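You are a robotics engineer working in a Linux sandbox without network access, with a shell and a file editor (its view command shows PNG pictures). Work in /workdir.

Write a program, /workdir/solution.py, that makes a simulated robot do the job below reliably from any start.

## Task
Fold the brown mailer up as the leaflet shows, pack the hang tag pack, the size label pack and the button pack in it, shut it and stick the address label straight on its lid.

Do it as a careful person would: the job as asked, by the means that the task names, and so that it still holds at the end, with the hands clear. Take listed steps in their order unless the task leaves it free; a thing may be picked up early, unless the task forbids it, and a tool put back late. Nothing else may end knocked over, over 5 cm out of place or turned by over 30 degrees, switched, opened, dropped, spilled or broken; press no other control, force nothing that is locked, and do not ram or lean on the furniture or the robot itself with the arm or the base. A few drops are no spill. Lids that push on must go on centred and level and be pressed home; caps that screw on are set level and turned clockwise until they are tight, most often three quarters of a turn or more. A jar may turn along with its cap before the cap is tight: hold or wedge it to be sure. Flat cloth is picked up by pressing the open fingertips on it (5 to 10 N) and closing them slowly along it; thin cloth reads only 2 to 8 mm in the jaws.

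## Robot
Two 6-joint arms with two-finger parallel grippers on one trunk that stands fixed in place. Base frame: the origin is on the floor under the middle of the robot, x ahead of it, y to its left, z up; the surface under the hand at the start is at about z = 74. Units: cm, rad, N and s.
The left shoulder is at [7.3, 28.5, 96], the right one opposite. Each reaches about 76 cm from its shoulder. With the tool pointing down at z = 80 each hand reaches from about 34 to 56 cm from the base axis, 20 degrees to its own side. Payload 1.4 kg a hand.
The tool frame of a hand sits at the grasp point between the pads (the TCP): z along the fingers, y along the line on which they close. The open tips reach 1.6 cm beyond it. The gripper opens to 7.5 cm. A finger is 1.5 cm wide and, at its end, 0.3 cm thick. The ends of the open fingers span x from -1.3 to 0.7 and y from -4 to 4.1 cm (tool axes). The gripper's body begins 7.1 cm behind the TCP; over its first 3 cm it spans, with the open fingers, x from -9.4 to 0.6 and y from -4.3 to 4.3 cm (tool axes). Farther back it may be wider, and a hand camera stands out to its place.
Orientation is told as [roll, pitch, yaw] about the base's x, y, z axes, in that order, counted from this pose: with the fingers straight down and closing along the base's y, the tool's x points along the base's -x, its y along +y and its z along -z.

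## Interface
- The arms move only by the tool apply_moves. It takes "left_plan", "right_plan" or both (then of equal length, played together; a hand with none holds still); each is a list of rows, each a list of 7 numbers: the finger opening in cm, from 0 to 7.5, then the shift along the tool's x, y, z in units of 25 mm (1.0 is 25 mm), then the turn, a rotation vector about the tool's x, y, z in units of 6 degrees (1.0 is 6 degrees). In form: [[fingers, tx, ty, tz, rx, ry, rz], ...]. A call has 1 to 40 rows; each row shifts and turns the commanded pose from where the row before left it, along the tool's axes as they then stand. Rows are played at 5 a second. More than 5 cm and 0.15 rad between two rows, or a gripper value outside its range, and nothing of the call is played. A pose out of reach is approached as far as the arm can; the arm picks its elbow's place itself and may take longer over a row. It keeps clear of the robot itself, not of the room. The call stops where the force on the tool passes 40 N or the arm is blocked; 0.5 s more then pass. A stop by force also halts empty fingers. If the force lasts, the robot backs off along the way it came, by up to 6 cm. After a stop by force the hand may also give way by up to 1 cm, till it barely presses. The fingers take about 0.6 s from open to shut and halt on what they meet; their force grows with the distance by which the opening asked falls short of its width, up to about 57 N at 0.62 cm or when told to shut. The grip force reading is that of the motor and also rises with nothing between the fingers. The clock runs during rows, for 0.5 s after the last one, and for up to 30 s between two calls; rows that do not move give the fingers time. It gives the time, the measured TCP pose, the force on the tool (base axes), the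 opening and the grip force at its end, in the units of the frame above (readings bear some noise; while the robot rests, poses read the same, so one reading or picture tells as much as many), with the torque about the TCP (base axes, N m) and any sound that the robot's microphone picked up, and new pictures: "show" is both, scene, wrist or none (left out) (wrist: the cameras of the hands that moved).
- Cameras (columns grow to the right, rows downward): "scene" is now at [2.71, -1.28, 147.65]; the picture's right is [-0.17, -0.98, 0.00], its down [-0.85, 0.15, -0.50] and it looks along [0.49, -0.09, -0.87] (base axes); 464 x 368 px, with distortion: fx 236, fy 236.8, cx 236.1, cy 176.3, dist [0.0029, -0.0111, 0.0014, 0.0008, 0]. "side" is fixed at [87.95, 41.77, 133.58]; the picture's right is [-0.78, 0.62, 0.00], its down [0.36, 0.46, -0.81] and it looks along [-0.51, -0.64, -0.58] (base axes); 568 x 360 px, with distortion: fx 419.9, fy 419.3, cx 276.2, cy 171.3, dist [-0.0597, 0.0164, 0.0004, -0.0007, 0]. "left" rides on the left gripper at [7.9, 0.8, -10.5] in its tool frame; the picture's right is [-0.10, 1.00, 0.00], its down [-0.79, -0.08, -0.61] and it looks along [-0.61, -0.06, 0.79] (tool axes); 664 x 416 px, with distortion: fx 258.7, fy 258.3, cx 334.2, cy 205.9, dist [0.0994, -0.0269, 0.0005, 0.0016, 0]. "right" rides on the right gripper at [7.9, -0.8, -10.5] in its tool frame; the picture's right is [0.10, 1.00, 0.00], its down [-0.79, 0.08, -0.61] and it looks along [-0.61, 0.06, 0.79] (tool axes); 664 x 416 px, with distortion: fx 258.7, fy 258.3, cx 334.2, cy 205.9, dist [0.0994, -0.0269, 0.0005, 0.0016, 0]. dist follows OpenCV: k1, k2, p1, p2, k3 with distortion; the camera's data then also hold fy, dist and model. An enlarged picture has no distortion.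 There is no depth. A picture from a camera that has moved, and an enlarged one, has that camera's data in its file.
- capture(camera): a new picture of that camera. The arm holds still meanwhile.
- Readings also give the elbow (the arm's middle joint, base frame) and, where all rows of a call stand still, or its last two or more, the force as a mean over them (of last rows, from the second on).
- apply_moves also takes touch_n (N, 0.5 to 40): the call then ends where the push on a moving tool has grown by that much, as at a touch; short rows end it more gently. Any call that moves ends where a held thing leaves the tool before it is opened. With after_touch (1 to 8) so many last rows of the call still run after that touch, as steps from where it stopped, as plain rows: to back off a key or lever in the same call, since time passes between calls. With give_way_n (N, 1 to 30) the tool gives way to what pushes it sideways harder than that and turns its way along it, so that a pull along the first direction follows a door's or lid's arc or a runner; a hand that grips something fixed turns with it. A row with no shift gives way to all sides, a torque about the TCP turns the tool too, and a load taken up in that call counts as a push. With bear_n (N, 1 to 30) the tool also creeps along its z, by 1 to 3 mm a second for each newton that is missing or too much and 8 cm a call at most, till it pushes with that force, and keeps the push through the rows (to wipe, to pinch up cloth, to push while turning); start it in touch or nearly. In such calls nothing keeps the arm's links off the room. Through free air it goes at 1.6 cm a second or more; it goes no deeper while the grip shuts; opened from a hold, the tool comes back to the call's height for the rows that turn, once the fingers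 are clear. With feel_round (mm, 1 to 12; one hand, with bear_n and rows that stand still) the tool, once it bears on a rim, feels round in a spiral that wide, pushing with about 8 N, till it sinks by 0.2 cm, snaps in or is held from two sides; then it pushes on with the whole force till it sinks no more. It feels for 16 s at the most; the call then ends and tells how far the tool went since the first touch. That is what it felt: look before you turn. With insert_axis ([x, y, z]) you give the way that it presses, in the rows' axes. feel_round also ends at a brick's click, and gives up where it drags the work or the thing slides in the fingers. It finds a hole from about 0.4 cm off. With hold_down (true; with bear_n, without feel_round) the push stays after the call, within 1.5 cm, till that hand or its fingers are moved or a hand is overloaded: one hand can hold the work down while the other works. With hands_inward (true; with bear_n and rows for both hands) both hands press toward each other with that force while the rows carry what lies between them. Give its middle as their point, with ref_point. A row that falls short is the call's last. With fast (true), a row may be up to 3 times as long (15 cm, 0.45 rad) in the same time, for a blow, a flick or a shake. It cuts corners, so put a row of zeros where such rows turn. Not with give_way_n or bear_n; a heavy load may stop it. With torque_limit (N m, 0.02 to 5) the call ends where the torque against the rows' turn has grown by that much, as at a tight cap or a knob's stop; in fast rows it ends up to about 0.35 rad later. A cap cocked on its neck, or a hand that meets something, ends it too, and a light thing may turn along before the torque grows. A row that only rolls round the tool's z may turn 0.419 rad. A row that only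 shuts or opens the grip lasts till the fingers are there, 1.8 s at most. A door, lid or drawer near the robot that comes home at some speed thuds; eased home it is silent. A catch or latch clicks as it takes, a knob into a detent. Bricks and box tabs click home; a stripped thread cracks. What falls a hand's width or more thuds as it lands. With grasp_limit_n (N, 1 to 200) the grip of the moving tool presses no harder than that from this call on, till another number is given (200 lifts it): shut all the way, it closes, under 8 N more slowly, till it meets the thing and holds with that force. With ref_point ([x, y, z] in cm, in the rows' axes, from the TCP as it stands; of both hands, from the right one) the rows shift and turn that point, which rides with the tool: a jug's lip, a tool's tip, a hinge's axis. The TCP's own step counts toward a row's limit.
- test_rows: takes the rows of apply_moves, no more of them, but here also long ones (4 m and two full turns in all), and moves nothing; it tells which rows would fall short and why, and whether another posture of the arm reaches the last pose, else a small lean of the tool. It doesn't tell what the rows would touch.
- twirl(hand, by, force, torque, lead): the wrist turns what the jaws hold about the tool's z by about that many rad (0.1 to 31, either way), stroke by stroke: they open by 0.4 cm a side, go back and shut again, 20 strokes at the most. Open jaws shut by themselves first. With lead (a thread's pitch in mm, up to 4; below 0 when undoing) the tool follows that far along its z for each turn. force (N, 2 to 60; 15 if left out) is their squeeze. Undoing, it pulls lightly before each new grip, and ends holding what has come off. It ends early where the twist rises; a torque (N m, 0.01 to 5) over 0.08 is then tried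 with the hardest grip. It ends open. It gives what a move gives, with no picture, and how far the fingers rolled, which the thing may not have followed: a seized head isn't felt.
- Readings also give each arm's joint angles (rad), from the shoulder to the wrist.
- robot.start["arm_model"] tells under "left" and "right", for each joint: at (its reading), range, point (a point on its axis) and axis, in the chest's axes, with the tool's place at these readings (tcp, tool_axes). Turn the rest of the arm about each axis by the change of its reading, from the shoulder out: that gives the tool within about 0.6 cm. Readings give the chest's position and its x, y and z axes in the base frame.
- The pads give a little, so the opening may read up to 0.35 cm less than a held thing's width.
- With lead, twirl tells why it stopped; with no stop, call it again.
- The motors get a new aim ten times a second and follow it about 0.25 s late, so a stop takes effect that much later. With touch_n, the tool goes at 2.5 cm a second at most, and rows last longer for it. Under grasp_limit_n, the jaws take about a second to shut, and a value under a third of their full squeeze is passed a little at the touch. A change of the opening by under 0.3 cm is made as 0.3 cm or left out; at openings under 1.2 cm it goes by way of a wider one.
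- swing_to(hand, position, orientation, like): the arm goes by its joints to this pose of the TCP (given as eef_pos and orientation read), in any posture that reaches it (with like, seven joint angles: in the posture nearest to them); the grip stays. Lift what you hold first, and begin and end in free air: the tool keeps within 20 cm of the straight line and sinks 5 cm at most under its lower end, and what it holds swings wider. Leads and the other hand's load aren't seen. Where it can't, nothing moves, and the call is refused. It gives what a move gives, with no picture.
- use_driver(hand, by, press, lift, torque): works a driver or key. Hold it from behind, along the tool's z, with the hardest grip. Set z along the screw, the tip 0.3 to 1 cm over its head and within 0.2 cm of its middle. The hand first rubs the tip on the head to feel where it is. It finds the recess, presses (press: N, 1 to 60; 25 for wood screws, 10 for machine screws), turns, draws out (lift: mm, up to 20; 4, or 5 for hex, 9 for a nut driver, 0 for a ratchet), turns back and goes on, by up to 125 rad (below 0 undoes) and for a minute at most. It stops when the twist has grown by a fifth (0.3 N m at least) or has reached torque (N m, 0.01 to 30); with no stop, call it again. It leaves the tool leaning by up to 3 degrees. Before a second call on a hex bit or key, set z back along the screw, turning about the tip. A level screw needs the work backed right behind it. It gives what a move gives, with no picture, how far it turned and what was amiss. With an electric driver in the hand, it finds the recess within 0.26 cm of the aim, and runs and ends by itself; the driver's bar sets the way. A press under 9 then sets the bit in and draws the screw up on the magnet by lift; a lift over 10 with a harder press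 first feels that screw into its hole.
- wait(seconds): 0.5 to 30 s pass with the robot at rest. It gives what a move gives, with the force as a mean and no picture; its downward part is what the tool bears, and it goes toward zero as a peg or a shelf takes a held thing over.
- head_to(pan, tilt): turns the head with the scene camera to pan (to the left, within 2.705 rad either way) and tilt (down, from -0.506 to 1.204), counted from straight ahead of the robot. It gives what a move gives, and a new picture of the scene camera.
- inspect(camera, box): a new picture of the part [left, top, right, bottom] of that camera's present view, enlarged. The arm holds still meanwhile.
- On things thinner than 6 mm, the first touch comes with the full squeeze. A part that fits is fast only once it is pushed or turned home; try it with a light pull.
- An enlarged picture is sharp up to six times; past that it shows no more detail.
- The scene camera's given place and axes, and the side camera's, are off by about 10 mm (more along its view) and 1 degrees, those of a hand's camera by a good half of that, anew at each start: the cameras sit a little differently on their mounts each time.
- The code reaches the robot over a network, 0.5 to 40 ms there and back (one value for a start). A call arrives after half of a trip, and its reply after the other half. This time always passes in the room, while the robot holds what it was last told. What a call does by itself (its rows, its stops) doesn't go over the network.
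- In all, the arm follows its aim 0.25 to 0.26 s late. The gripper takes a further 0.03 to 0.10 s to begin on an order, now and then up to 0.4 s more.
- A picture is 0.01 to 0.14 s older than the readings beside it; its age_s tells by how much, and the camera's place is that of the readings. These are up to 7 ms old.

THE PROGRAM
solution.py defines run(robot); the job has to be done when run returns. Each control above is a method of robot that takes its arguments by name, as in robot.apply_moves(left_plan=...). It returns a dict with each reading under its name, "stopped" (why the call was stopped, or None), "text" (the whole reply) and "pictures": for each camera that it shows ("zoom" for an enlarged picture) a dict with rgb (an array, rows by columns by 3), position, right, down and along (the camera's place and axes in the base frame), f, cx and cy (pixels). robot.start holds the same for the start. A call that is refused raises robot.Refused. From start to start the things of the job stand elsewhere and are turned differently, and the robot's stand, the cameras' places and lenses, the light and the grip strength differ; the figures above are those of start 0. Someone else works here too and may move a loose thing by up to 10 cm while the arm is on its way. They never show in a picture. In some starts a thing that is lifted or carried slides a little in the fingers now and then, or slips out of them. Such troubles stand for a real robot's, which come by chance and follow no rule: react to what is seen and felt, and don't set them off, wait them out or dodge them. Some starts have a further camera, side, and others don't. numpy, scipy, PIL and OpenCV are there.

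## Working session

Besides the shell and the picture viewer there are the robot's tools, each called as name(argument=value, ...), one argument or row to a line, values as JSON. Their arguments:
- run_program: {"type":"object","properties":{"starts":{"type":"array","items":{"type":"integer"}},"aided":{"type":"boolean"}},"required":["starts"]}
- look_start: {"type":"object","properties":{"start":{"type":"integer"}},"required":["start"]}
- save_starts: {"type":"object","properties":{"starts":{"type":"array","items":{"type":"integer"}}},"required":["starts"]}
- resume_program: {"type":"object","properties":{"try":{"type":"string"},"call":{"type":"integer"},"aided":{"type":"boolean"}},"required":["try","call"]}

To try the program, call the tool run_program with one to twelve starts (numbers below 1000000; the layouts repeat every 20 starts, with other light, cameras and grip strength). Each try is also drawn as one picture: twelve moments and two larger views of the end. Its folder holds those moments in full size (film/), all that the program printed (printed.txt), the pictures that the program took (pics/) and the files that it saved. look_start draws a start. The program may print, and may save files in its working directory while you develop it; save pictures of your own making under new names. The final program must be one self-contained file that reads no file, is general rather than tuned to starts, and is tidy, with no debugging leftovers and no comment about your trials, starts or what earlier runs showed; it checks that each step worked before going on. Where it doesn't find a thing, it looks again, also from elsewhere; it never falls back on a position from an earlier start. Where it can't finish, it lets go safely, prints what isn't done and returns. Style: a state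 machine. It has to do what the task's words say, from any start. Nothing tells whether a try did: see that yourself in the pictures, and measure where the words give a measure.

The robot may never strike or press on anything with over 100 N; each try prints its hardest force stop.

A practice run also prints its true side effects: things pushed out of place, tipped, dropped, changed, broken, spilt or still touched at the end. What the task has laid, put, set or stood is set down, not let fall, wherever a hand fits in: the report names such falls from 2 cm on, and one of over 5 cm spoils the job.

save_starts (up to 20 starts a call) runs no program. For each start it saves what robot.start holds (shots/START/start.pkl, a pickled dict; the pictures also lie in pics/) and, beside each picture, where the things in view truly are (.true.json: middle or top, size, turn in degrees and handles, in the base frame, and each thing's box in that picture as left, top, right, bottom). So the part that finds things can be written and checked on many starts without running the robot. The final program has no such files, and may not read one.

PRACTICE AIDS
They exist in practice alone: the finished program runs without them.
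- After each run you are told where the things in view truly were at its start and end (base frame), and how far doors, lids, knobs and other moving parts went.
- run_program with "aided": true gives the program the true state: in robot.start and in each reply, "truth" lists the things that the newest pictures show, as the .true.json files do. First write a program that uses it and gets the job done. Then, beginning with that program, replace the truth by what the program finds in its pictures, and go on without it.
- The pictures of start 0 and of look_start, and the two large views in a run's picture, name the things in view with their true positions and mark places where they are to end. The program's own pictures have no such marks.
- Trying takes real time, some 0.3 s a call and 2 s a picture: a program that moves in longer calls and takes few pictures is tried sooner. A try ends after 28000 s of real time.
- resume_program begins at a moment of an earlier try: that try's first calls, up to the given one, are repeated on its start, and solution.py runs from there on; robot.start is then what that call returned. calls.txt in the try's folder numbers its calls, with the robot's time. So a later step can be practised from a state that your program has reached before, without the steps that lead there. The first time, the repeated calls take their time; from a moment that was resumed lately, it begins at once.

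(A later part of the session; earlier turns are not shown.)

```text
truly, at the end (base frame, cm): brown mailer middle [40.8, -3.4, 74.1], turned -95.0 degrees; hang tag pack middle [41.3, -3.0, 75.1], turned 85.0 degrees; brown mailer inside top [41.2, -3.5, 74.3], turned -95.0 degrees; size label pack middle [41.2, -3.5, 76.8], turned -95.0 degrees; button pack middle [41.4, -3.2, 78.5], turned -95.0 degrees; address label middle [40.8, -5.8, 80.4], turned -95.0 degrees; brown mailer right wall top middle [40.0, -11.9, 80.5], turned to 80.0 degrees (shut 90.0, open 0.0); brown mailer left wall top middle [41.5, 5.0, 80.5], turned to 79.5 degrees (shut 90.0, open 0.0); brown mailer left front ear middle [38.3, 5.3, 77.2], turned to 89.5 degrees (shut 90.0, open 0.0); brown mailer right front ear middle [36.9, -11.6, 77.2], turned to 89.5 degrees (shut 90.0, open 0.0); brown mailer right outer wall middle [40.0, -12.3, 77.3], turned to 89.6 degrees (shut 90.0, open 0.0); brown mailer right lid wing middle [40.2, -11.0, 77.9], turned to 92.2 degrees (shut 90.0, open 0.0); brown mailer right inner wall middle [40.1, -11.5, 77.5], turned to 99.3 degrees (shut 90.0, open 0.0); brown mailer left outer wall middle [41.5, 5.4, 77.3], turned to 89.7 degrees (shut 90.0, open 0.0); brown mailer left lid wing middle [41.5, 4.1, 77.9], turned to 93.0 degrees (shut 90.0, open 0.0); brown mailer left inner wall middle [41.5, 4.7, 77.5], turned to 99.7 degrees (shut 90.0, open 0.0)
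truly, parts that move: brown mailer left back ear turns from 90 (shut) to 0 (open) degrees: 0 at the start, 0 to 164.2 on the way, 89.5 at the end; brown mailer left outer wall turns from 90 (shut) to 0 (open) degrees: -0 at the start, -0.1 to 90.8 on the way, 89.7 at the end; brown mailer back wall turns from 90 (shut) to 0 (open) degrees: -0 at the start, -0.1 to 91.2 on the way, 91.1 at the end; brown mailer left wall top turns from 90 (shut) to 0 (open) degrees: 0 at the start, -0.4 to 81.4 on the way, 79.5 at the end; brown mailer left inner wall turns from 90 (shut) to 0 (open) degrees: 0 at the start, -0.3 to 126.8 on the way, 99.7 at the end; brown mailer left front ear turns from 90 (shut) to 0 (open) degrees: -0 at the start, -25.5 to 92.2 on the way, 89.5 at the end; brown mailer right wall top turns from 90 (shut) to 0 (open) degrees: 0 at the start, -0.7 to 84.5 on the way, 80 at the end; brown mailer right inner wall turns from 90 (shut) to 0 (open) degrees: 0 at the start, -0.1 to 123.4 on the way, 99.3 at the end

start 176: the program ran to its end; ended at 1365 s after 940 calls; force stops 0; side effects: none; picture: runs/130_start176/film.png
truly, at the start (base frame, cm): brown mailer middle [38.9, 0.1, 74.1], turned -74.0 degrees; hang tag pack middle [60.8, -13.8, 74.8], turned -13.0 degrees; brown mailer inside top [39.3, 0.2, 74.3], turned -74.0 degrees; size label pack middle [53.7, -36.6, 74.8], turned -85.0 degrees; button pack middle [36.2, -25.5, 74.8], turned -64.0 degrees; address label middle [54.8, 28.9, 81.5], turned -74.0 degrees; brown mailer right front ear middle [33.7, -12.9, 74.1], turned to -0.0 degrees (shut 90.0, open 0.0); brown mailer right inner wall middle [44.3, -18.0, 74.1], turned to 0.0 degrees (shut 90.0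, open 0.0); brown mailer right wall top middle [43.3, -14.7, 74.1], turned to 0.0 degrees (shut 90.0, open 0.0); brown mailer right outer wall middle [42.3, -11.4, 74.1], turned to -0.0 degrees (shut 90.0, open 0.0); brown mailer left front ear middle [27.5, 8.2, 74.1], turned to -0.0 degrees (shut 90.0, open 0.0); brown mailer left outer wall middle [35.5, 11.6, 74.1], turned to -0.0 degrees (shut 90.0, open 0.0); brown mailer front wall middle [30.5, -2.4, 74.1], turned to 0.0 degrees (shut 90.0, open 0.0); brown mailer left wall top middle [34.5, 15.0, 74.1], turned to 0.0 degrees (shut 90.0, open 0.0); brown mailer left inner wall middle [33.6, 18.2, 74.1], turned to 0.0 degrees (shut 90.0, open 0.0); brown mailer right back ear middle [50.4, -8.0, 74.1], turned to 0.0 degrees (shut 90.0, open 0.0)
truly, at the end (base frame, cm): brown mailer middle [43.6, -3.0, 74.1], turned -91.0 degrees; hang tag pack middle [44.1, -2.8, 75.1], turned 88.0 degrees; brown mailer inside top [44.0, -3.0, 74.3], turned -91.0 degrees; size label pack middle [44.0, -3.0, 76.8], turned 88.0 degrees; button pack middle [44.3, -2.9, 78.5], turned 88.0 degrees; address label middle [43.9, -5.6, 80.4], turned -91.0 degrees; brown mailer left wall top middle [43.8, 5.5, 80.5], turned to 77.7 degrees (shut 90.0, open 0.0); brown mailer right wall top middle [43.4, -11.5, 80.5], turned to 78.3 degrees (shut 90.0, open 0.0); brown mailer left front ear middle [40.6, 5.6, 77.2], turned to 89.5 degrees (shut 90.0, open 0.0); brown mailer right front ear middle [40.3, -11.4, 77.2], turned to 89.5 degrees (shut 90.0, open 0.0); brown mailer left outer wall middle [43.8, 5.9, 77.3], turned to 89.7 degrees (shut 90.0, open 0.0); brown mailer left inner wall middle [43.8, 5.2, 77.5], turned to 101.5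 degrees (shut 90.0, open 0.0); brown mailer left lid wing middle [43.9, 4.5, 77.9], turned to 94.5 degrees (shut 90.0, open 0.0); brown mailer right outer wall middle [43.4, -11.8, 77.3], turned to 89.7 degrees (shut 90.0, open 0.0); brown mailer right inner wall middle [43.4, -11.1, 77.5], turned to 100.9 degrees (shut 90.0, open 0.0); brown mailer right lid wing middle [43.6, -10.6, 77.9], turned to 92.1 degrees (shut 90.0, open 0.0)
truly, parts that move: brown mailer right front ear turns from 90 (shut) to 0 (open) degrees: -0 at the start, -22.8 to 151.2 on the way, 89.5 at the end; brown mailer right inner wall turns from 90 (shut) to 0 (open) degrees: 0 at the start, -0.2 to 129.4 on the way, 100.9 at the end; brown mailer right wall top turns from 90 (shut) to 0 (open) degrees: 0 at the start, -27 to 82.3 on the way, 78.3 at the end; brown mailer right outer wall turns from 90 (shut) to 0 (open) degrees: -0 at the start, -0.1 to 90.4 on the way, 89.7 at the end; brown mailer left front ear turns from 90 (shut) to 0 (open) degrees: -0 at the start, -22.8 to 90.4 on the way, 89.5 at the end; brown mailer left outer wall turns from 90 (shut) to 0 (open) degrees: -0 at the start, -0.1 to 90.5 on the way, 89.7 at the end; brown mailer front wall turns from 90 (shut) to 0 (open) degrees: 0 at the start, 0 to 145 on the way, 89.3 at the end; brown mailer left wall top turns from 90 (shut) to 0 (open) degrees: 0 at the start, -0.8 to 79.5 on the way, 77.7 at the end

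start 178: the program ran to its end; ended at 1159 s after 808 calls; force stops 0; side effects: none; picture: runs/130_start178/film.png
truly, at the start (base frame, cm): brown mailer middle [33.7, 3.9, 74.1], turned -97.0 degrees; hang tag pack middle [46.3, -34.6, 74.8], turned 18.0 degrees; brown mailer inside top [34.1, 3.8, 74.3], turned -97.0 degrees; size label pack middle [53.3, -19.7, 74.8], turned -31.0 degrees; button pack middle [35.5, -38.2, 74.8], turned -109.0 degrees; address label middle [50.9, 26.5, 81.5], turned -91.0 degrees; brown mailer front wall middle [25.0, 4.9, 74.1], turned to 0.0 degrees (shut 90.0, open 0.0); brown mailer right front ear middle [23.7, -6.0, 74.1], turned to -0.0 degrees (shut 90.0, open 0.0); brown mailer left front ear middle [26.4, 15.8, 74.1], turned to -0.0 degrees (shut 90.0, open 0.0); brown mailer right outer wall middle [32.2, -8.0, 74.1], turned to -0.0 degrees (shut 90.0, open 0.0); brown mailer left outer wall middle [35.1, 15.8, 74.1], turned to -0.0 degrees (shut 90.0, open 0.0); brown mailer right inner wall middle [31.3, -14.9, 74.1], turned to 0.0 degrees (shut 90.0, open 0.0); brown mailer back wall middle [42.4, 2.8, 74.1], turned to -0.0 degrees (shut 90.0, open 0.0); brown mailer right wall top middle [31.7, -11.5, 74.1], turned to 0.0 degrees (shut 90.0, open 0.0); brown mailer left wall top middle [35.6, 19.2, 74.1], turned to 0.0 degrees (shut 90.0, open 0.0); brown mailer right back ear middle [40.9, -8.1, 74.1], turned to 0.0 degrees (shut 90.0, open 0.0)
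truly, at the end (base frame, cm): brown mailer middle [43.4, -3.5, 74.1], turned -96.0 degrees; hang tag pack middle [44.1, -3.2, 75.1], turned 83.0 degrees; brown mailer inside top [43.8, -3.5, 74.3], turned -96.0 degrees; size label pack middle [44.1, -3.1, 76.8], turned 83.0 degrees; address label middle [43.3, -5.9, 80.4], turned -96.0 degrees; brown mailer right wall top middle [42.5, -11.9, 80.5], turned to 89.5 degrees (shut 90.0, open 0.0); brown mailer right front ear middle [39.3, -11.6, 77.2], turned to 89.5 degrees (shut 90.0, open 0.0); brown mailer right outer wall middle [42.5, -12.3, 77.3], turned to 89.6 degrees (shut 90.0, open 0.0); brown mailer left wall top middle [44.3, 5.0, 80.5], turned to 79.1 degrees (shut 90.0, open 0.0); brown mailer right lid wing middle [42.7, -11.1, 77.9], turned to 90.8 degrees (shut 90.0, open 0.0); brown mailer right inner wall middle [42.5, -11.6, 77.4], turned to 89.9 degrees (shut 90.0, open 0.0); brown mailer left front ear middle [41.1, 5.3, 77.2], turned to 89.5 degrees (shut 90.0, open 0.0); brown mailer right back ear middle [45.6, -12.3, 77.1], turned to 89.5 degrees (shut 90.0, open 0.0); brown mailer left outer wall middle [44.3, 5.3, 77.3], turned to 89.7 degrees (shut 90.0, open 0.0); brown mailer left lid wing middle [44.3, 4.1, 77.9], turned to 91.7 degrees (shut 90.0, open 0.0); brown mailer left inner wall middle [44.2, 4.6, 77.5], turned to 100.1 degrees (shut 90.0, open 0.0)
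truly, parts that move: brown mailer front wall turns from 90 (shut) to 0 (open) degrees: 0 at the start, 0 to 146.2 on the way, 89.3 at the end; brown mailer right front ear turns from 90 (shut) to 0 (open) degrees: -0 at the start, -26.4 to 101.7 on the way, 89.5 at the end; brown mailer left front ear turns from 90 (shut) to 0 (open) degrees: -0 at the start, -26.4 to 90.1 on the way, 89.5 at the end; brown mailer right outer wall turns from 90 (shut) to 0 (open) degrees: -0 at the start, -0.1 to 90.4 on the way, 89.6 at the end; brown mailer left outer wall turns from 90 (shut) to 0 (open) degrees: -0 at the start, -0.1 to 90.4 on the way, 89.7 at the end; brown mailer right inner wall turns from 90 (shut) to 0 (open) degrees: 0 at the start, -0.1 to 123.9 on the way, 89.9 at the end; brown mailer back wall turns from 90 (shut) to 0 (open) degrees: -0 at the start, -0.1 to 91.2 on the way, 91.1 at the end; brown mailer right wall top turns from 90 (shut) to 0 (open) degrees: 0 at the start, -0.5 to 94 on the way, 89.5 at the end

start 179: the program ran to its end; ended at 1108 s after 752 calls; force stops 0; side effects: none; picture: runs/130_start179/film.png
truly, at the start (base frame, cm): brown mailer middle [34.7, -0.9, 74.1], turned -70.0 degrees; hang tag pack middle [54.9, -34.7, 74.8], turned 83.0 degrees; brown mailer inside top [35.1, -0.8, 74.3], turned -70.0 degrees; size label pack middle [45.6, -31.8, 74.8], turned 4.0 degrees; button pack middle [55.1, -15.5, 74.8], turned 143.0 degrees; address label middle [49.0, 27.0, 81.5], turned -93.0 degrees; brown mailer left front ear middle [22.8, 6.5, 74.1], turned to -0.0 degrees (shut 90.0, open 0.0); brown mailer left outer wall middle [30.7, 10.4, 74.1], turned to -0.0 degrees (shut 90.0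, open 0.0); brown mailer left wall top middle [29.5, 13.7, 74.1], turned to 0.0 degrees (shut 90.0, open 0.0); brown mailer left inner wall middle [28.3, 16.9, 74.1], turned to 0.0 degrees (shut 90.0, open 0.0); brown mailer front wall middle [26.4, -3.9, 74.1], turned to 0.0 degrees (shut 90.0, open 0.0); brown mailer left back ear middle [39.2, 12.3, 74.1], turned to 0.0 degrees (shut 90.0, open 0.0); brown mailer right front ear middle [30.2, -14.2, 74.1], turned to -0.0 degrees (shut 90.0, open 0.0); brown mailer right inner wall middle [41.0, -18.8, 74.1], turned to 0.0 degrees (shut 90.0, open 0.0); brown mailer right wall top middle [39.9, -15.5, 74.1], turned to 0.0 degrees (shut 90.0, open 0.0); brown mailer right outer wall middle [38.7, -12.2, 74.1], turned to -0.0 degrees (shut 90.0, open 0.0)
truly, at the end (base frame, cm): brown mailer middle [42.3, -4.4, 74.1], turned -96.0 degrees; hang tag pack middle [42.8, -4.4, 75.1], turned -96.0 degrees; brown mailer inside top [42.7, -4.5, 74.3], turned -96.0 degrees; size label pack middle [42.8, -4.4, 76.8], turned 84.0 degrees; button pack middle [42.8, -4.3, 78.5], turned 85.0 degrees; address label middle [42.6, -6.7, 80.4], turned -96.0 degrees; brown mailer left wall top middle [43.1, 4.0, 80.5], turned to 81.5 degrees (shut 90.0, open 0.0); brown mailer right wall top middle [41.5, -12.9, 80.5], turned to 76.0 degrees (shut 90.0, open 0.0); brown mailer left front ear middle [40.0, 4.3, 77.2], turned to 89.5 degrees (shut 90.0, open 0.0); brown mailer right front ear middle [38.3, -12.6, 77.2], turned to 89.5 degrees (shut 90.0, open 0.0); brown mailer left outer wall middle [43.2, 4.4, 77.3], turned to 89.6 degrees (shut 90.0, open 0.0); brown mailer left lid wing middle [43.1, 3.2, 77.9], turned to 90.4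 degrees (shut 90.0, open 0.0); brown mailer right outer wall middle [41.4, -13.2, 77.3], turned to 89.7 degrees (shut 90.0, open 0.0); brown mailer left inner wall middle [43.1, 3.7, 77.5], turned to 97.7 degrees (shut 90.0, open 0.0); brown mailer right inner wall middle [41.5, -12.5, 77.5], turned to 103.2 degrees (shut 90.0, open 0.0); brown mailer right lid wing middle [41.6, -12.1, 77.9], turned to 91.1 degrees (shut 90.0, open 0.0)
truly, parts that move: brown mailer left front ear turns from 90 (shut) to 0 (open) degrees: -0 at the start, -25.1 to 90.1 on the way, 89.5 at the end; brown mailer left outer wall turns from 90 (shut) to 0 (open) degrees: -0 at the start, -0.1 to 90.4 on the way, 89.6 at the end; brown mailer left wall top turns from 90 (shut) to 0 (open) degrees: 0 at the start, -0.8 to 83.1 on the way, 81.5 at the end; brown mailer left inner wall turns from 90 (shut) to 0 (open) degrees: 0 at the start, 0 to 126.5 on the way, 97.7 at the end; brown mailer front wall turns from 90 (shut) to 0 (open) degrees: 0 at the start, 0 to 145.8 on the way, 89.3 at the end; brown mailer left back ear turns from 90 (shut) to 0 (open) degrees: 0 at the start, 0 to 163.6 on the way, 89.5 at the end; brown mailer right front ear turns from 90 (shut) to 0 (open) degrees: -0 at the start, -25.1 to 101.7 on the way, 89.5 at the end; brown mailer right inner wall turns from 90 (shut) to 0 (open) degrees: 0 at the start, -0.3 to 123.2 on the way, 103.2 at the end

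start 162: the program ran to its end; ended at 1093 s after 749 calls; force stops 2, the hardest at 40 N; side effects: none; picture: runs/130_start162/film.png
truly, at the start (base frame, cm): brown mailer middle [25.5, -2.3, 74.1], turned -96.0 degrees; hang tag pack middle [39.0, -32.9, 74.8], turned 47.0 degrees; brown mailer inside top [25.9, -2.3, 74.3], turned -96.0 degrees; size label pack middle [52.4, -30.7, 74.8], turned -74.0 degrees; button pack middle [24.0, -33.9, 74.8], turned -62.0 degrees; address label middle [46.4, 27.2, 81.5], turned -109.0 degrees; brown mailer left outer wall middle [26.8, 9.6, 74.1], turned to -0.0 degrees (shut 90.0, open 0.0); brown mailer left back ear middle [35.3, 7.7, 74.1], turned to 0.0 degrees (shut 90.0, open 0.0); brown mailer left wall top middle [27.2, 13.1, 74.1], turned to 0.0 degrees (shut 90.0, open 0.0); brown mailer back wall middle [34.3, -3.2, 74.1], turned to -0.0 degrees (shut 90.0, open 0.0); brown mailer left front ear middle [18.1, 9.5, 74.1], turned to -0.0 degrees (shut 90.0, open 0.0); brown mailer right inner wall middle [23.6, -21.1, 74.1], turned to 0.0 degrees (shut 90.0, open 0.0); brown mailer front wall middle [16.8, -1.4, 74.1], turned to 0.0 degrees (shut 90.0, open 0.0); brown mailer left inner wall middle [27.5, 16.5, 74.1], turned to 0.0 degrees (shut 90.0, open 0.0); brown mailer right wall top middle [23.9, -17.7, 74.1], turned to 0.0 degrees (shut 90.0, open 0.0); brown mailer right back ear middle [33.0, -14.1, 74.1], turned to 0.0 degrees (shut 90.0, open 0.0)
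truly, at the end (base frame, cm): brown mailer middle [41.2, -4.7, 74.1], turned -95.0 degrees; hang tag pack middle [39.0, -32.9, 74.8], turned 47.0 degrees; brown mailer inside top [41.6, -4.8, 74.3], turned -95.0 degrees; size label pack middle [52.4, -30.7, 74.8], turned -74.0 degrees; button pack middle [24.0, -33.9, 74.8], turned -62.0 degrees; address label middle [46.4, 27.2, 81.5], turned -109.0 degrees; brown mailer right lid wing middle [46.8, -15.3, 85.9], turned to 0.3 degrees (shut 90.0, open 0.0); brown mailer right wall top middle [40.4, -13.2, 80.5], turned to 88.3 degrees (shut 90.0, open 0.0); brown mailer left inner wall middle [42.6, 10.3, 78.9], turned to 66.9 degrees (shut 90.0, open 0.0); brown mailer right front ear middle [37.3, -12.9, 77.1], turned to 89.5 degrees (shut 90.0, open 0.0); brown mailer left lid wing middle [48.7, 4.6, 85.9], turned to -1.1 degrees (shut 90.0, open 0.0); brown mailer right outer wall middle [40.3, -13.6, 77.3], turned to 89.6 degrees (shut 90.0, open 0.0); brown mailer right inner wall middle [40.4, -12.8, 77.4], turned to 91.1 degrees (shut 90.0, open 0.0); brown mailer left front ear middle [38.9, 4.3, 77.1], turned to 83.4 degrees (shut 90.0, open 0.0); brown mailer left wall top middle [42.6, 10.5, 75.6], turned to 19.5 degrees (shut 90.0, open 0.0); brown mailer tuck flap middle [48.6, -5.4, 94.1], turned to -0.0 degrees (shut 90.0, open 0.0)
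truly, parts that move: brown mailer left outer wall turns from 90 (shut) to 0 (open) degrees: -0 at the start, -0.1 to 90.5 on the way, 12.1 at the end; brown mailer left back ear turns from 90 (shut) to 0 (open) degrees: 0 at the start, 0 to 163.4 on the way, 84.1 at the end; brown mailer left wall top turns from 90 (shut) to 0 (open) degrees: 0 at the start, -1.4 to 48.5 on the way, 19.5 at the end; brown mailer back wall turns from 90 (shut) to 0 (open) degrees: -0 at the start, -0.1 to 89.8 on the way, 86.9 at the end; brown mailer left front ear turns from 90 (shut) to 0 (open) degrees: -0 at the start, -10.9 to 101.1 on the way, 83.4 at the end; brown mailer right inner wall turns from 90 (shut) to 0 (open) degrees: 0 at the start, -0.4 to 123.9 on the way, 91.1 at the end; brown mailer front wall turns from 90 (shut) to 0 (open) degrees: 0 at the start, 0 to 140.3 on the way, 91.2 at the end; brown mailer left inner wall turns from 90 (shut) to 0 (open) degrees: 0 at the start, -0.1 to 138.5 on the way, 66.9 at the end

start 165: the program ran to its end; ended at 1268 s after 861 calls; force stops 0; side effects: none; picture: runs/130_start165/film.png
truly, at the start (base frame, cm): brown mailer middle [33.2, 3.2, 74.1], turned -105.0 degrees; hang tag pack middle [57.9, -18.5, 74.8], turned -118.0 degrees; brown mailer inside top [33.6, 3.1, 74.3], turned -105.0 degrees; size label pack middle [41.3, -28.3, 74.8], turned 16.0 degrees; button pack middle [28.8, -24.4, 74.8], turned 23.0 degrees; address label middle [46.8, 27.4, 81.5], turned -67.0 degrees; brown mailer left front ear middle [27.7, 16.1, 74.1], turned to -0.0 degrees (shut 90.0, open 0.0); brown mailer left outer wall middle [36.4, 14.8, 74.1], turned to -0.0 degrees (shut 90.0, open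 0.0); brown mailer left wall top middle [37.3, 18.1, 74.1], turned to 0.0 degrees (shut 90.0, open 0.0); brown mailer front wall middle [24.7, 5.5, 74.1], turned to 0.0 degrees (shut 90.0, open 0.0); brown mailer left inner wall middle [38.2, 21.5, 74.1], turned to 0.0 degrees (shut 90.0, open 0.0); brown mailer left back ear middle [44.5, 11.5, 74.1], turned to 0.0 degrees (shut 90.0, open 0.0); brown mailer back wall middle [41.7, 0.9, 74.1], turned to -0.0 degrees (shut 90.0, open 0.0); brown mailer right inner wall middle [28.2, -15.1, 74.1], turned to 0.0 degrees (shut 90.0, open 0.0); brown mailer right wall top middle [29.1, -11.7, 74.1], turned to 0.0 degrees (shut 90.0, open 0.0); brown mailer right outer wall middle [30.1, -8.4, 74.1], turned to -0.0 degrees (shut 90.0, open 0.0)
truly, at the end (base frame, cm): brown mailer middle [42.8, -5.0, 74.1], turned -92.0 degrees; hang tag pack middle [43.4, -4.8, 75.1], turned 89.0 degrees; size label pack middle [43.3, -4.9, 76.8], turned 89.0 degrees; button pack middle [43.5, -5.1, 78.5], turned 89.0 degrees; address label middle [43.1, -7.5, 80.4], turned -92.0 degrees; brown mailer right wall top middle [42.5, -13.5, 80.6], turned to 72.7 degrees (shut 90.0, open 0.0); brown mailer left wall top middle [43.0, 3.5, 80.5], turned to 77.7 degrees (shut 90.0, open 0.0); brown mailer right front ear middle [39.4, -13.4, 77.2], turned to 89.5 degrees (shut 90.0, open 0.0); brown mailer left front ear middle [39.8, 3.6, 77.2], turned to 89.5 degrees (shut 90.0, open 0.0); brown mailer right outer wall middle [42.5, -13.8, 77.3], turned to 89.8 degrees (shut 90.0, open 0.0); brown mailer right inner wall middle [42.5, -13.1, 77.6], turned to 106.3 degrees (shut 90.0, open 0.0); brown mailer right lid wing middle [42.7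, -12.5, 77.9], turned to 95.8 degrees (shut 90.0, open 0.0); brown mailer left outer wall middle [43.0, 3.8, 77.3], turned to 89.7 degrees (shut 90.0, open 0.0); brown mailer left inner wall middle [43.0, 3.1, 77.5], turned to 101.5 degrees (shut 90.0, open 0.0); brown mailer left lid wing middle [43.1, 2.5, 77.9], turned to 94.2 degrees (shut 90.0, open 0.0); brown mailer left back ear middle [46.1, 3.4, 77.1], turned to 89.5 degrees (shut 90.0, open 0.0)
truly, parts that move: brown mailer left front ear turns from 90 (shut) to 0 (open) degrees: -0 at the start, -23.1 to 90.1 on the way, 89.5 at the end; brown mailer left outer wall turns from 90 (shut) to 0 (open) degrees: -0 at the start, -0.1 to 90.4 on the way, 89.7 at the end; brown mailer left wall top turns from 90 (shut) to 0 (open) degrees: 0 at the start, -1.6 to 79.4 on the way, 77.7 at the end; brown mailer front wall turns from 90 (shut) to 0 (open) degrees: 0 at the start, 0 to 145.1 on the way, 89.3 at the end; brown mailer left inner wall turns from 90 (shut) to 0 (open) degrees: 0 at the start, -0.3 to 141.3 on the way, 101.5 at the end; brown mailer left back ear turns from 90 (shut) to 0 (open) degrees: 0 at the start, 0 to 162.6 on the way, 89.5 at the end; brown mailer back wall turns from 90 (shut) to 0 (open) degrees: -0 at the start, -0.1 to 91.2 on the way, 91.1 at the end; brown mailer right inner wall turns from 90 (shut) to 0 (open) degrees: 0 at the start, -0.2 to 124.3 on the way, 106.3 at the end

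start 169: the program ran to its end; ended at 1290 s after 877 calls; force stops 1, the hardest at 40 N; side effects: none; picture: runs/130_start169/film.png
truly, at the start (base frame, cm): brown mailer middle [39.2, 0.7, 74.1], turned -84.0 degrees; hang tag pack middle [48.7, -31.8, 74.8], turned 155.0 degrees; brown mailer inside top [39.6, 0.7, 74.3], turned -84.0 degrees; size label pack middle [55.3, -17.5, 74.8], turned -117.0 degrees; button pack middle [30.2, -20.9, 74.8], turned -93.0 degrees; address label middle [50.1, 25.4, 81.5], turned -56.0 degrees; yellow t-shirt middle [36.0, 52.3, 76.6], its own corners (two of the hem, then the upper outer ends) [[41.6, 56.8, 76.0], [41.3, 53.6, 74.5], [35.7, 55.1, 74.5], [41.4, 41.9, 74.5]], the middle of its top edge [32.6, 50.7, 74.8], 23% lying open; brown mailer right front ear middle [31.7, -11.2, 74.1], turned to -0.0 degrees (shut 90.0, open 0.0); brown mailer right wall top middle [40.8, -14.7, 74.1], turned to 0.0 degrees (shut 90.0, open 0.0); brown mailer right inner wall middle [41.2, -18.1, 74.1], turned to 0.0 degrees (shut 90.0, open 0.0); brown mailer right outer wall middle [40.4, -11.2, 74.1], turned to -0.0 degrees (shut 90.0, open 0.0); shirt tray middle [47.0, 51.5, 76.0], turned -90.0 degrees; brown mailer front wall middle [30.4, -0.2, 74.1], turned to 0.0 degrees (shut 90.0, open 0.0); brown mailer left inner wall middle [37.1, 19.5, 74.1], turned to 0.0 degrees (shut 90.0, open 0.0); label feeder middle [53.6, 27.8, 77.7], turned -56.0 degrees; brown mailer right back ear middle [48.9, -9.3, 74.1], turned to 0.0 degrees (shut 90.0, open 0.0)
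truly, at the end (base frame, cm): brown mailer middle [40.8, -4.5, 74.1], turned -93.0 degrees; hang tag pack middle [41.3, -4.5, 75.1], turned -93.0 degrees; brown mailer inside top [41.2, -4.5, 74.3], turned -93.0 degrees; size label pack middle [41.4, -4.3, 76.8], turned 87.0 degrees; button pack middle [41.5, -4.5, 78.5], turned 86.0 degrees; address label middle [40.7, -6.8, 80.4], turned -94.0 degrees; brown mailer right wall top middle [40.3, -13.0, 80.5], turned to 77.5 degrees (shut 90.0, open 0.0); brown mailer left wall top middle [41.3, 4.0, 80.5], turned to 81.0 degrees (shut 90.0, open 0.0); brown mailer right front ear middle [37.1, -12.8, 77.2], turned to 89.5 degrees (shut 90.0, open 0.0); brown mailer right outer wall middle [40.2, -13.3, 77.3], turned to 89.7 degrees (shut 90.0, open 0.0); brown mailer right lid wing middle [40.4, -12.2, 77.9], turned to 90.3 degrees (shut 90.0, open 0.0); brown mailer right inner wall middle [40.3, -12.6, 77.5], turned to 101.7 degrees (shut 90.0, open 0.0); brown mailer left front ear middle [38.1, 4.2, 77.2], turned to 89.5 degrees (shut 90.0, open 0.0); brown mailer left outer wall middle [41.3, 4.3, 77.3], turned to 89.6 degrees (shut 90.0, open 0.0); brown mailer left lid wing middle [41.3, 3.1, 77.9], turned to 91.7 degrees (shut 90.0, open 0.0); brown mailer left inner wall middle [41.2, 3.6, 77.5], turned to 98.2 degrees (shut 90.0, open 0.0)
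truly, parts that move: brown mailer right front ear turns from 90 (shut) to 0 (open) degrees: -0 at the start, -25.4 to 108.4 on the way, 89.5 at the end; brown mailer right wall top turns from 90 (shut) to 0 (open) degrees: 0 at the start, -0.5 to 80.1 on the way, 77.5 at the end; brown mailer right inner wall turns from 90 (shut) to 0 (open) degrees: 0 at the start, -0.1 to 122.9 on the way, 101.7 at the end; brown mailer right outer wall turns from 90 (shut) to 0 (open) degrees: -0 at the start, -0.1 to 90.4 on the way, 89.7 at the end; brown mailer front wall turns from 90 (shut) to 0 (open) degrees: 0 at the start, 0 to 145.9 on the way, 89.3 at the end; brown mailer left inner wall turns from 90 (shut) to 0 (open) degrees: 0 at the start, -0.1 to 126.3 on the way, 98.2 at the end; brown mailer right back ear turns from 90 (shut) to 0 (open) degrees: 0 at the start, 0 to 164.1 on the way, 89.5 at the end; brown mailer left wall top turns from 90 (shut) to 0 (open) degrees: 0 at the start, -1.1 to 82 on the way, 81 at the end
```

```bash
cd /workdir; for n in 160 161 162 163 165 167 169 171 173 176 178 179; do echo "== $n"; grep -hE "STOP|SHORT|PRINT|seat|hang |label in" runs/130_start$n/log.txt | grep -v "held thing left" | cut -c1-210 | head -24; done
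```

```text
== 160
   seat right True calls 17 4/8 4/6 4/5 20/12 26/19 28/25 28/28 27/33 4/17 4/10 4/10 20/25 23/29 23/31 22/29 22/29
   seat left True calls 5 4/4 4/2 4/3 20/20 25/26
- 601 pack hang tag pack 181.30363101025125 0 0
- 601 take_pack hang tag pack 181.30363101025125 0
   hang [ 0.1  -0.19] true (array([ 3.34, -0.24,  0.06]), np.float64(-0.19955268287714034))
PRINT The mailer is shut; the label lies 0.1 cm from its place, turned by 0 degrees.
label in box frame [ 0.24 -2.3   6.4 ] 0.0 2
== 161
- 90 shift_pack hang tag pack
- 90 take_pack hang tag pack 171.03449361934233 10
   seat right False calls 46 4/12 4/5 4/7 20/20 25/23 27/28 27/27 27/28 4/13 4/5 4/4 20/21 26/26 28/30 27/28 28/28 28/31 27/29 27/28 28/29 8/15 8/10 8/8 20/19 26/24 30/29 31/29 31/31 30/31 30/29 30/31 29/30 3/1
   seat right False calls 46 4/11 4/6 4/5 20/18 26/22 28/24 28/26 28/28 4/13 4/7 4/5 20/17 26/23 30/27 30/28 30/28 30/29 30/29 30/26 30/26 8/12 8/9 8/6 20/11 26/10 31/24 31/27 31/30 31/30 31/32 30/26 31/29 3/13
PRINT While locking the side walls: the left hand does not reach [44.1  2.2 79.6]
PRINT While locking the side walls: the left hand does not reach [44.1  2.1 79.7]
PRINT While locking the side walls: the left hand does not reach [44.1  2.1 79.7]
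   SHORT 710 play<move right hand row 2 (row 2: the arm would meet the robot's body; short by 0.9 cm and 0.0 rad) of 6
   SHORT 711 play<move right hand row 1 (row 1: the arm would meet the robot's body; short by 2.7 cm and 0.0 rad) of 4
PRINT While locking the side walls: the right hand is held back
   SHORT 723 play<move right hand row 2 (row 2: the arm would meet the robot's body; short by 0.9 cm and 0.0 rad) of 6
   SHORT 724 play<move right hand row 1 (row 1: the arm would meet the robot's body; short by 2.7 cm and 0.0 rad) of 4
PRINT While locking the side walls: the right hand is held back
   SHORT 736 play<move right hand row 2 (row 2: the arm would meet the robot's body; short by 1.0 cm and 0.0 rad) of 6
   SHORT 737 play<move right hand row 1 (row 1: the arm would meet the robot's body; short by 2.7 cm and 0.0 rad) of 4
PRINT While locking the side walls: the right hand is held back
   SHORT 749 play<move right hand row 2 (row 2: the arm would meet the robot's body; short by 1.0 cm and 0.0 rad) of 6
   SHORT 750 play<move right hand row 1 (row 1: the arm would meet the robot's body; short by 2.7 cm and 0.0 rad) of 4
PRINT While locking the side walls: the right hand is held back
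PRINT Gave up locking the right wall. Not done: locking the side walls; packing the packs; folding the lid's wings; shutting the lid; sticking the label on; pressing the label down
label in box frame [-14.27  29.08   7.5 ] 26.0 0
== 162
   STOP 334 stopped in row 4 (left hand): the force on the tool passed its limit at 40 N (the readings are from after the stop); the commanded pose is now the measured one
PRINT While raising the front wall: stopped in row 4 (left hand): the force on the tool passed its limit at 40 N (the readings are from after the stop); the commanded pose is now the measured one
   seat right True calls 17 4/7 4/6 4/5 20/12 26/27 26/28 26/28 25/27 4/11 4/7 4/8 20/24 24/26 26/27
   SHORT 527 play<move left hand row 1 (row 1: the arm would meet the other arm; short by 2.5 cm and 0.07 rad) of 5
   seat left None calls 4 4/4 4/2 4/3
   SHORT 546 play<move left hand row 2 (row 2: the arm would meet the other arm; short by 0.6 cm and 0.017 rad) of 6
   SHORT 547 play<move left hand row 1 (row 1: the arm would meet the other arm; short by 2.8 cm and 0.07 rad) of 4
   seat left None calls 5 4/8 4/6 4/4
   SHORT 596 play<move left hand row 1 (row 1: the arm would meet the other arm; short by 0.3 cm and 0.07 rad) of 3
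   SHORT 597 play<move left hand row 1 (row 1: the arm would meet the other arm; short by 0.3 cm and 0.07 rad) of 2
   SHORT 598 play<move left hand row 1 (row 1: the arm would meet the other arm; short by 0.3 cm and 0.07 rad) of 1
   seat left False calls 48 4/6 4/2 4/4 20/20 25/27 26/27 26/28 25/28 4/11 4/4 4/4 20/20 26/27 27/28 28/31 27/30 27/30 25/29 26/29 26/29 8/14 8/8 8/7 20/20 26/27 28/31 27/31 27/30 27/31 26/29 27/30 27/30 3/9 3/
   STOP 627 stopped in row 2 (left hand): the force on the tool passed its limit at 40 N (the readings are from after the stop); the commanded pose is now the measured one
   seat left None calls 5 4/4 4/2 4/2 20/17
   SHORT 677 play<move left hand row 1 (row 1: the arm would meet the other arm; short by 2.2 cm and 0.052 rad) of 6
   seat left None calls 36 4/3 4/2 4/2 20/18 26/27 26/29 24/27 24/27 4/7 4/4 4/3 20/18 26/23 30/28 30/31 28/29 28/29 28/31 27/24 30/31 8/15 8/10 8/7 20/19 26/26 29/28 30/32 29/31 28/30 28/31 27/30 27/30 3/9 3/4
   seat left False calls 46 4/3 4/3 4/4 20/19 26/26 26/27 26/27 26/28 4/8 4/4 4/3 20/20 26/25 29/30 28/30 27/30 27/29 27/30 26/29 27/30 8/14 8/7 8/7 20/21 26/27 28/28 30/32 28/31 28/29 28/30 28/30 28/30 3/8 3/3
PRINT Gave up locking the left wall. Not done: locking the side walls; packing the packs; folding the lid's wings; shutting the lid; sticking the label on; pressing the label down
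label in box frame [ 2.39 32.33  7.5 ] -14.0 0
== 163
   seat right True calls 14 4/2 4/2 4/2 20/20 25/26 26/27 25/29 24/28 4/8 4/5 4/5 20/21 25/25
   seat left False calls 50 4/8 4/6 4/5 20/22 24/27 24/28 23/27 23/25 4/9 4/6 4/5 20/21 26/26 27/29 28/30 27/32 25/29 25/31 23/30 23/30 8/17 8/14 8/13 20/25 24/28 25/29 25/32 24/29 25/30 25/31 24/29 25/30 3/12 
   SHORT 547 play<move left hand row 1 (row 1: the arm would meet the other arm; short by 0.2 cm and 0.07 rad) of 3
   SHORT 548 play<move left hand row 1 (row 1: the arm would meet the other arm; short by 0.2 cm and 0.07 rad) of 2
   SHORT 549 play<move left hand row 1 (row 1: the arm would meet the other arm; short by 0.2 cm and 0.07 rad) of 1
   SHORT 550 play<move left hand row 1 (row 1: the arm would meet the other arm; short by 2.4 cm and 0.07 rad) of 5
   seat left None calls 6 4/4 4/2 4/2
   SHORT 579 play<move left hand row 1 (row 1: the arm would meet the other arm; short by 0.5 cm and 0.07 rad) of 3
   SHORT 580 play<move left hand row 1 (row 1: the arm would meet the other arm; short by 0.5 cm and 0.07 rad) of 2
   SHORT 581 play<move left hand row 1 (row 1: the arm would meet the other arm; short by 0.5 cm and 0.07 rad) of 1
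   SHORT 604 play<move left hand row 1 (row 1: the arm would meet the other arm; short by 0.7 cm and 0.052 rad) of 3
   SHORT 605 play<move left hand row 1 (row 1: the arm would meet the other arm; short by 0.8 cm and 0.052 rad) of 2
   SHORT 606 play<move left hand row 1 (row 1: the arm would meet the other arm; short by 0.8 cm and 0.052 rad) of 1
   SHORT 607 play<move left hand row 1 (row 1: the arm would meet the other arm; short by 0.5 cm and 0.07 rad) of 4
   SHORT 608 play<move left hand row 1 (row 1: the arm would meet the other arm; short by 1.0 cm and 0.14 rad) of 3
   seat left None calls 40 4/4 4/1 4/3 20/12 26/19 28/25 28/26 28/26 4/12 4/6 4/5 20/15 26/23 30/31 29/33 26/27 27/29 27/28 28/29 28/30 8/13 8/8 8/9 20/17 26/27 28/28 29/29 30/30 30/31 29/29 30/30 30/31 3/10 3/
   SHORT 610 play<move left hand row 1 (row 1: the arm would meet the other arm; short by 1.1 cm and 0.035 rad) of 4
   SHORT 646 play<move left hand row 1 (row 1: the arm would meet the other arm; short by 0.3 cm and 0.052 rad) of 3
   SHORT 647 play<move left hand row 1 (row 1: the arm would meet the other arm; short by 0.4 cm and 0.052 rad) of 2
   SHORT 648 play<move left hand row 1 (row 1: the arm would meet the other arm; short by 0.3 cm and 0.052 rad) of 1
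   SHORT 658 play<move left hand row 5 (row 5: the arm would meet the other arm; short by 1.2 cm and 0.035 rad) of 7
   SHORT 659 play<move left hand row 1 (row 1: the arm would meet the other arm; short by 1.1 cm and 0.035 rad) of 2
   SHORT 660 play<move left hand row 1 (row 1: the arm would meet the other arm; short by 1.2 cm and 0.035 rad) of 1
   SHORT 661 play<move left hand row 1 (row 1: the arm would meet the other arm; short by 2.1 cm and 0.07 rad) of 3
== 165
- 90 shift_pack hang tag pack
- 90 take_pack hang tag pack 79.73487311991533 0
   seat right True calls 17 4/4 4/3 4/3 20/14 26/26 26/30 25/26 26/27 4/13 4/10 4/7 20/23 24/27 26/25
   seat left True calls 16 4/7 4/5 4/3 20/21 24/27 24/27 24/27 24/26 4/9 4/6 4/5 20/20
- 657 pack hang tag pack 178.1594092478557 0 0
- 657 take_pack hang tag pack 178.1594092478557 0
   hang [-0.04  0.04] true (array([ 3.4 , -0.25,  0.06]), np.float64(-0.3890993367186013))
PRINT The mailer is shut; the label lies 0.4 cm from its place, turned by 0 degrees.
label in box frame [ 0.39 -2.49  6.4 ] 0.0 2
== 167
PRINT While putting the blank in its place: the button pack is not where it was
   seat right True calls 14 4/7 4/4 4/2 20/16 26/27 26/29 24/28 24/27 4/12 4/7 4/7 20/23 24/26
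   seat left True calls 5 4/4 4/3 4/4 20/22 24/25
- 633 pack hang tag pack 149.36568316335544 0 0
- 633 take_pack hang tag pack 149.36568316335544 0
   hang [-0.3  -0.75] true (array([ 3.45, -0.41, -0.17]), np.float64(-0.7759430388447299))
PRINT The mailer is shut; the label lies 0.0 cm from its place, turned by 0 degrees.
label in box frame [ 0.24 -2.1   6.4 ] 0.0 2
== 169
   STOP 401 stopped in row 2 (left hand): the force on the tool passed its limit at 40 N (the readings are from after the stop); the commanded pose is now the measured one
PRINT While raising the front wall: stopped in row 2 (left hand): the force on the tool passed its limit at 40 N (the readings are from after the stop); the commanded pose is now the measured one
   seat right True calls 9 4/4 4/2 4/1 20/19 25/26 26/27 26/24
   seat left True calls 6 4/5 4/4 4/4 20/18 26/25 27/27
- 673 pack hang tag pack 155.23995859573571 0 0
- 673 take_pack hang tag pack 155.23995859573571 0
   hang [ 0.14 -0.37] true (array([ 3.22, -0.09, -0.04]), np.float64(-0.11916241467980626))
PRINT The mailer is shut; the label lies 0.3 cm from its place, turned by 0 degrees.
label in box frame [ 0.02 -2.3   6.4 ] -1.0 2
== 171
- 90 shift_pack hang tag pack
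- 90 take_pack hang tag pack 154.96705996729656 0
PRINT While putting the blank in its place: the button pack is not in the fingers
   seat right True calls 14 4/3 4/3 4/4 20/19 25/26 26/26 26/25 28/27 4/12 4/6 4/6 20/20 26/25
   seat left True calls 6 4/6 4/3 4/3 20/18 26/26
- 704 pack hang tag pack 180.05986628498823 0 0
- 704 take_pack hang tag pack 180.05986628498823 0
   hang [0.28 0.35] true (array([3.64, 0.  , 0.14]), np.float64(0.653819420304643))
PRINT The mailer is shut; the label lies 0.3 cm from its place, turned by 1 degrees.
label in box frame [ 0.39 -2.17  6.4 ] 1.0 2
== 173
- 90 shift_pack hang tag pack
- 90 take_pack hang tag pack 224.60444687113966 0
   STOP 296 stopped in row 19 (right hand): the arm was blocked (hand on something outside); the commanded pose is now the measured one
PRINT While folding the back ears: stopped in row 19 (right hand): the arm was blocked (hand on something outside); the commanded pose is now the measured one
   seat right True calls 14 4/5 4/2 4/2 20/15 26/24 28/24 28/29 27/29 4/9 4/5 4/4 20/25 23/27
   seat left True calls 7 4/3 4/3 4/2 20/19 26/26 27/27
- 593 pack hang tag pack 180.10752073155487 0 0
- 593 take_pack hang tag pack 180.10752073155487 0
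PRINT While packing the packs: the button pack is not in the fingers
   hang [-0.06 -0.77] true (array([ 3.11, -0.37,  0.01]), np.float64(-1.233019034967782))
PRINT The mailer is shut; the label lies 0.3 cm from its place, turned by 0 degrees.
label in box frame [ 0.21 -2.39  6.4 ] 0.0 2
== 176
- 90 shift_pack hang tag pack
- 90 take_pack hang tag pack 185.3851089501852 20
PRINT While putting the blank in its place: the hang tag pack is not where it was
- 114 shift_pack hang tag pack
- 114 take_pack hang tag pack 167.39903006308148 10
   seat right False calls 46 4/10 4/7 4/5 20/15 26/23 28/25 28/28 27/26 4/11 4/6 4/4 20/18 26/24 30/26 30/29 30/29 30/29 30/30 29/28 30/30 8/15 8/10 8/8 20/18 26/24 30/28 31/30 31/29 31/29 31/32 30/29 30/31 3/9
   SHORT 634 play<move right hand row 2 (row 2: the arm would meet the other arm; short by 2.4 cm and 0.07 rad) of 5
   seat right None calls 12 4/9 4/6 4/6 20/17 26/24 28/25 28/26 28/27 4/10 4/6 4/3
   seat right True calls 12 4/7 4/3 4/3 20/19 26/27 26/28 25/27 25/28 4/13 4/5 4/6 20/21
   seat left True calls 5 4/3 4/1 4/3 20/18 26/25
- 719 pack hang tag pack 179.9101065688925 0 0
- 719 take_pack hang tag pack 179.9101065688925 0
   hang [ 0.41 -0.64] true (array([3.52, 0.02, 0.1 ]), np.float64(0.07461969420020864))
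PRINT The mailer is shut; the label lies 0.5 cm from its place, turned by 0 degrees.
label in box frame [ 0.35 -2.59  6.4 ] 0.0 2
== 178
PRINT While putting the blank in its place: the size label pack is not where it was
   seat right True calls 17 4/6 4/3 4/3 20/15 26/27 26/28 25/27 25/27 4/10 4/3 4/5 20/21 26/27 27/29 27/26
   seat left True calls 7 4/4 4/3 4/2 20/20 25/25
- 571 pack hang tag pack 197.73125626660507 0 0
- 571 take_pack hang tag pack 197.73125626660507 0
   hang [0.26 0.11] true (array([ 3.35, -0.11, -0.1 ]), np.float64(0.07795958017189264))
PRINT The mailer is shut; the label lies 0.3 cm from its place, turned by 0 degrees.
label in box frame [ 0.15 -2.4   6.4 ] 0.0 2
== 179
   seat right True calls 14 4/4 4/1 4/3 20/17 26/25 27/26 28/26 28/29 4/10 4/7 4/5 20/22 25/27
   seat left True calls 6 4/4 4/4 4/4 20/19 26/25 27/26
- 548 pack hang tag pack 83.79055147046478 10 0
- 548 take_pack hang tag pack 83.79055147046478 10
   hang [-0.1  -0.36] true (array([ 3.66, -0.48, -0.08]), np.float64(-1.1427067513622546))
PRINT The mailer is shut; the label lies 0.4 cm from its place, turned by 0 degrees.
label in box frame [ 0.54 -2.26  6.4 ] 0.0 2
```

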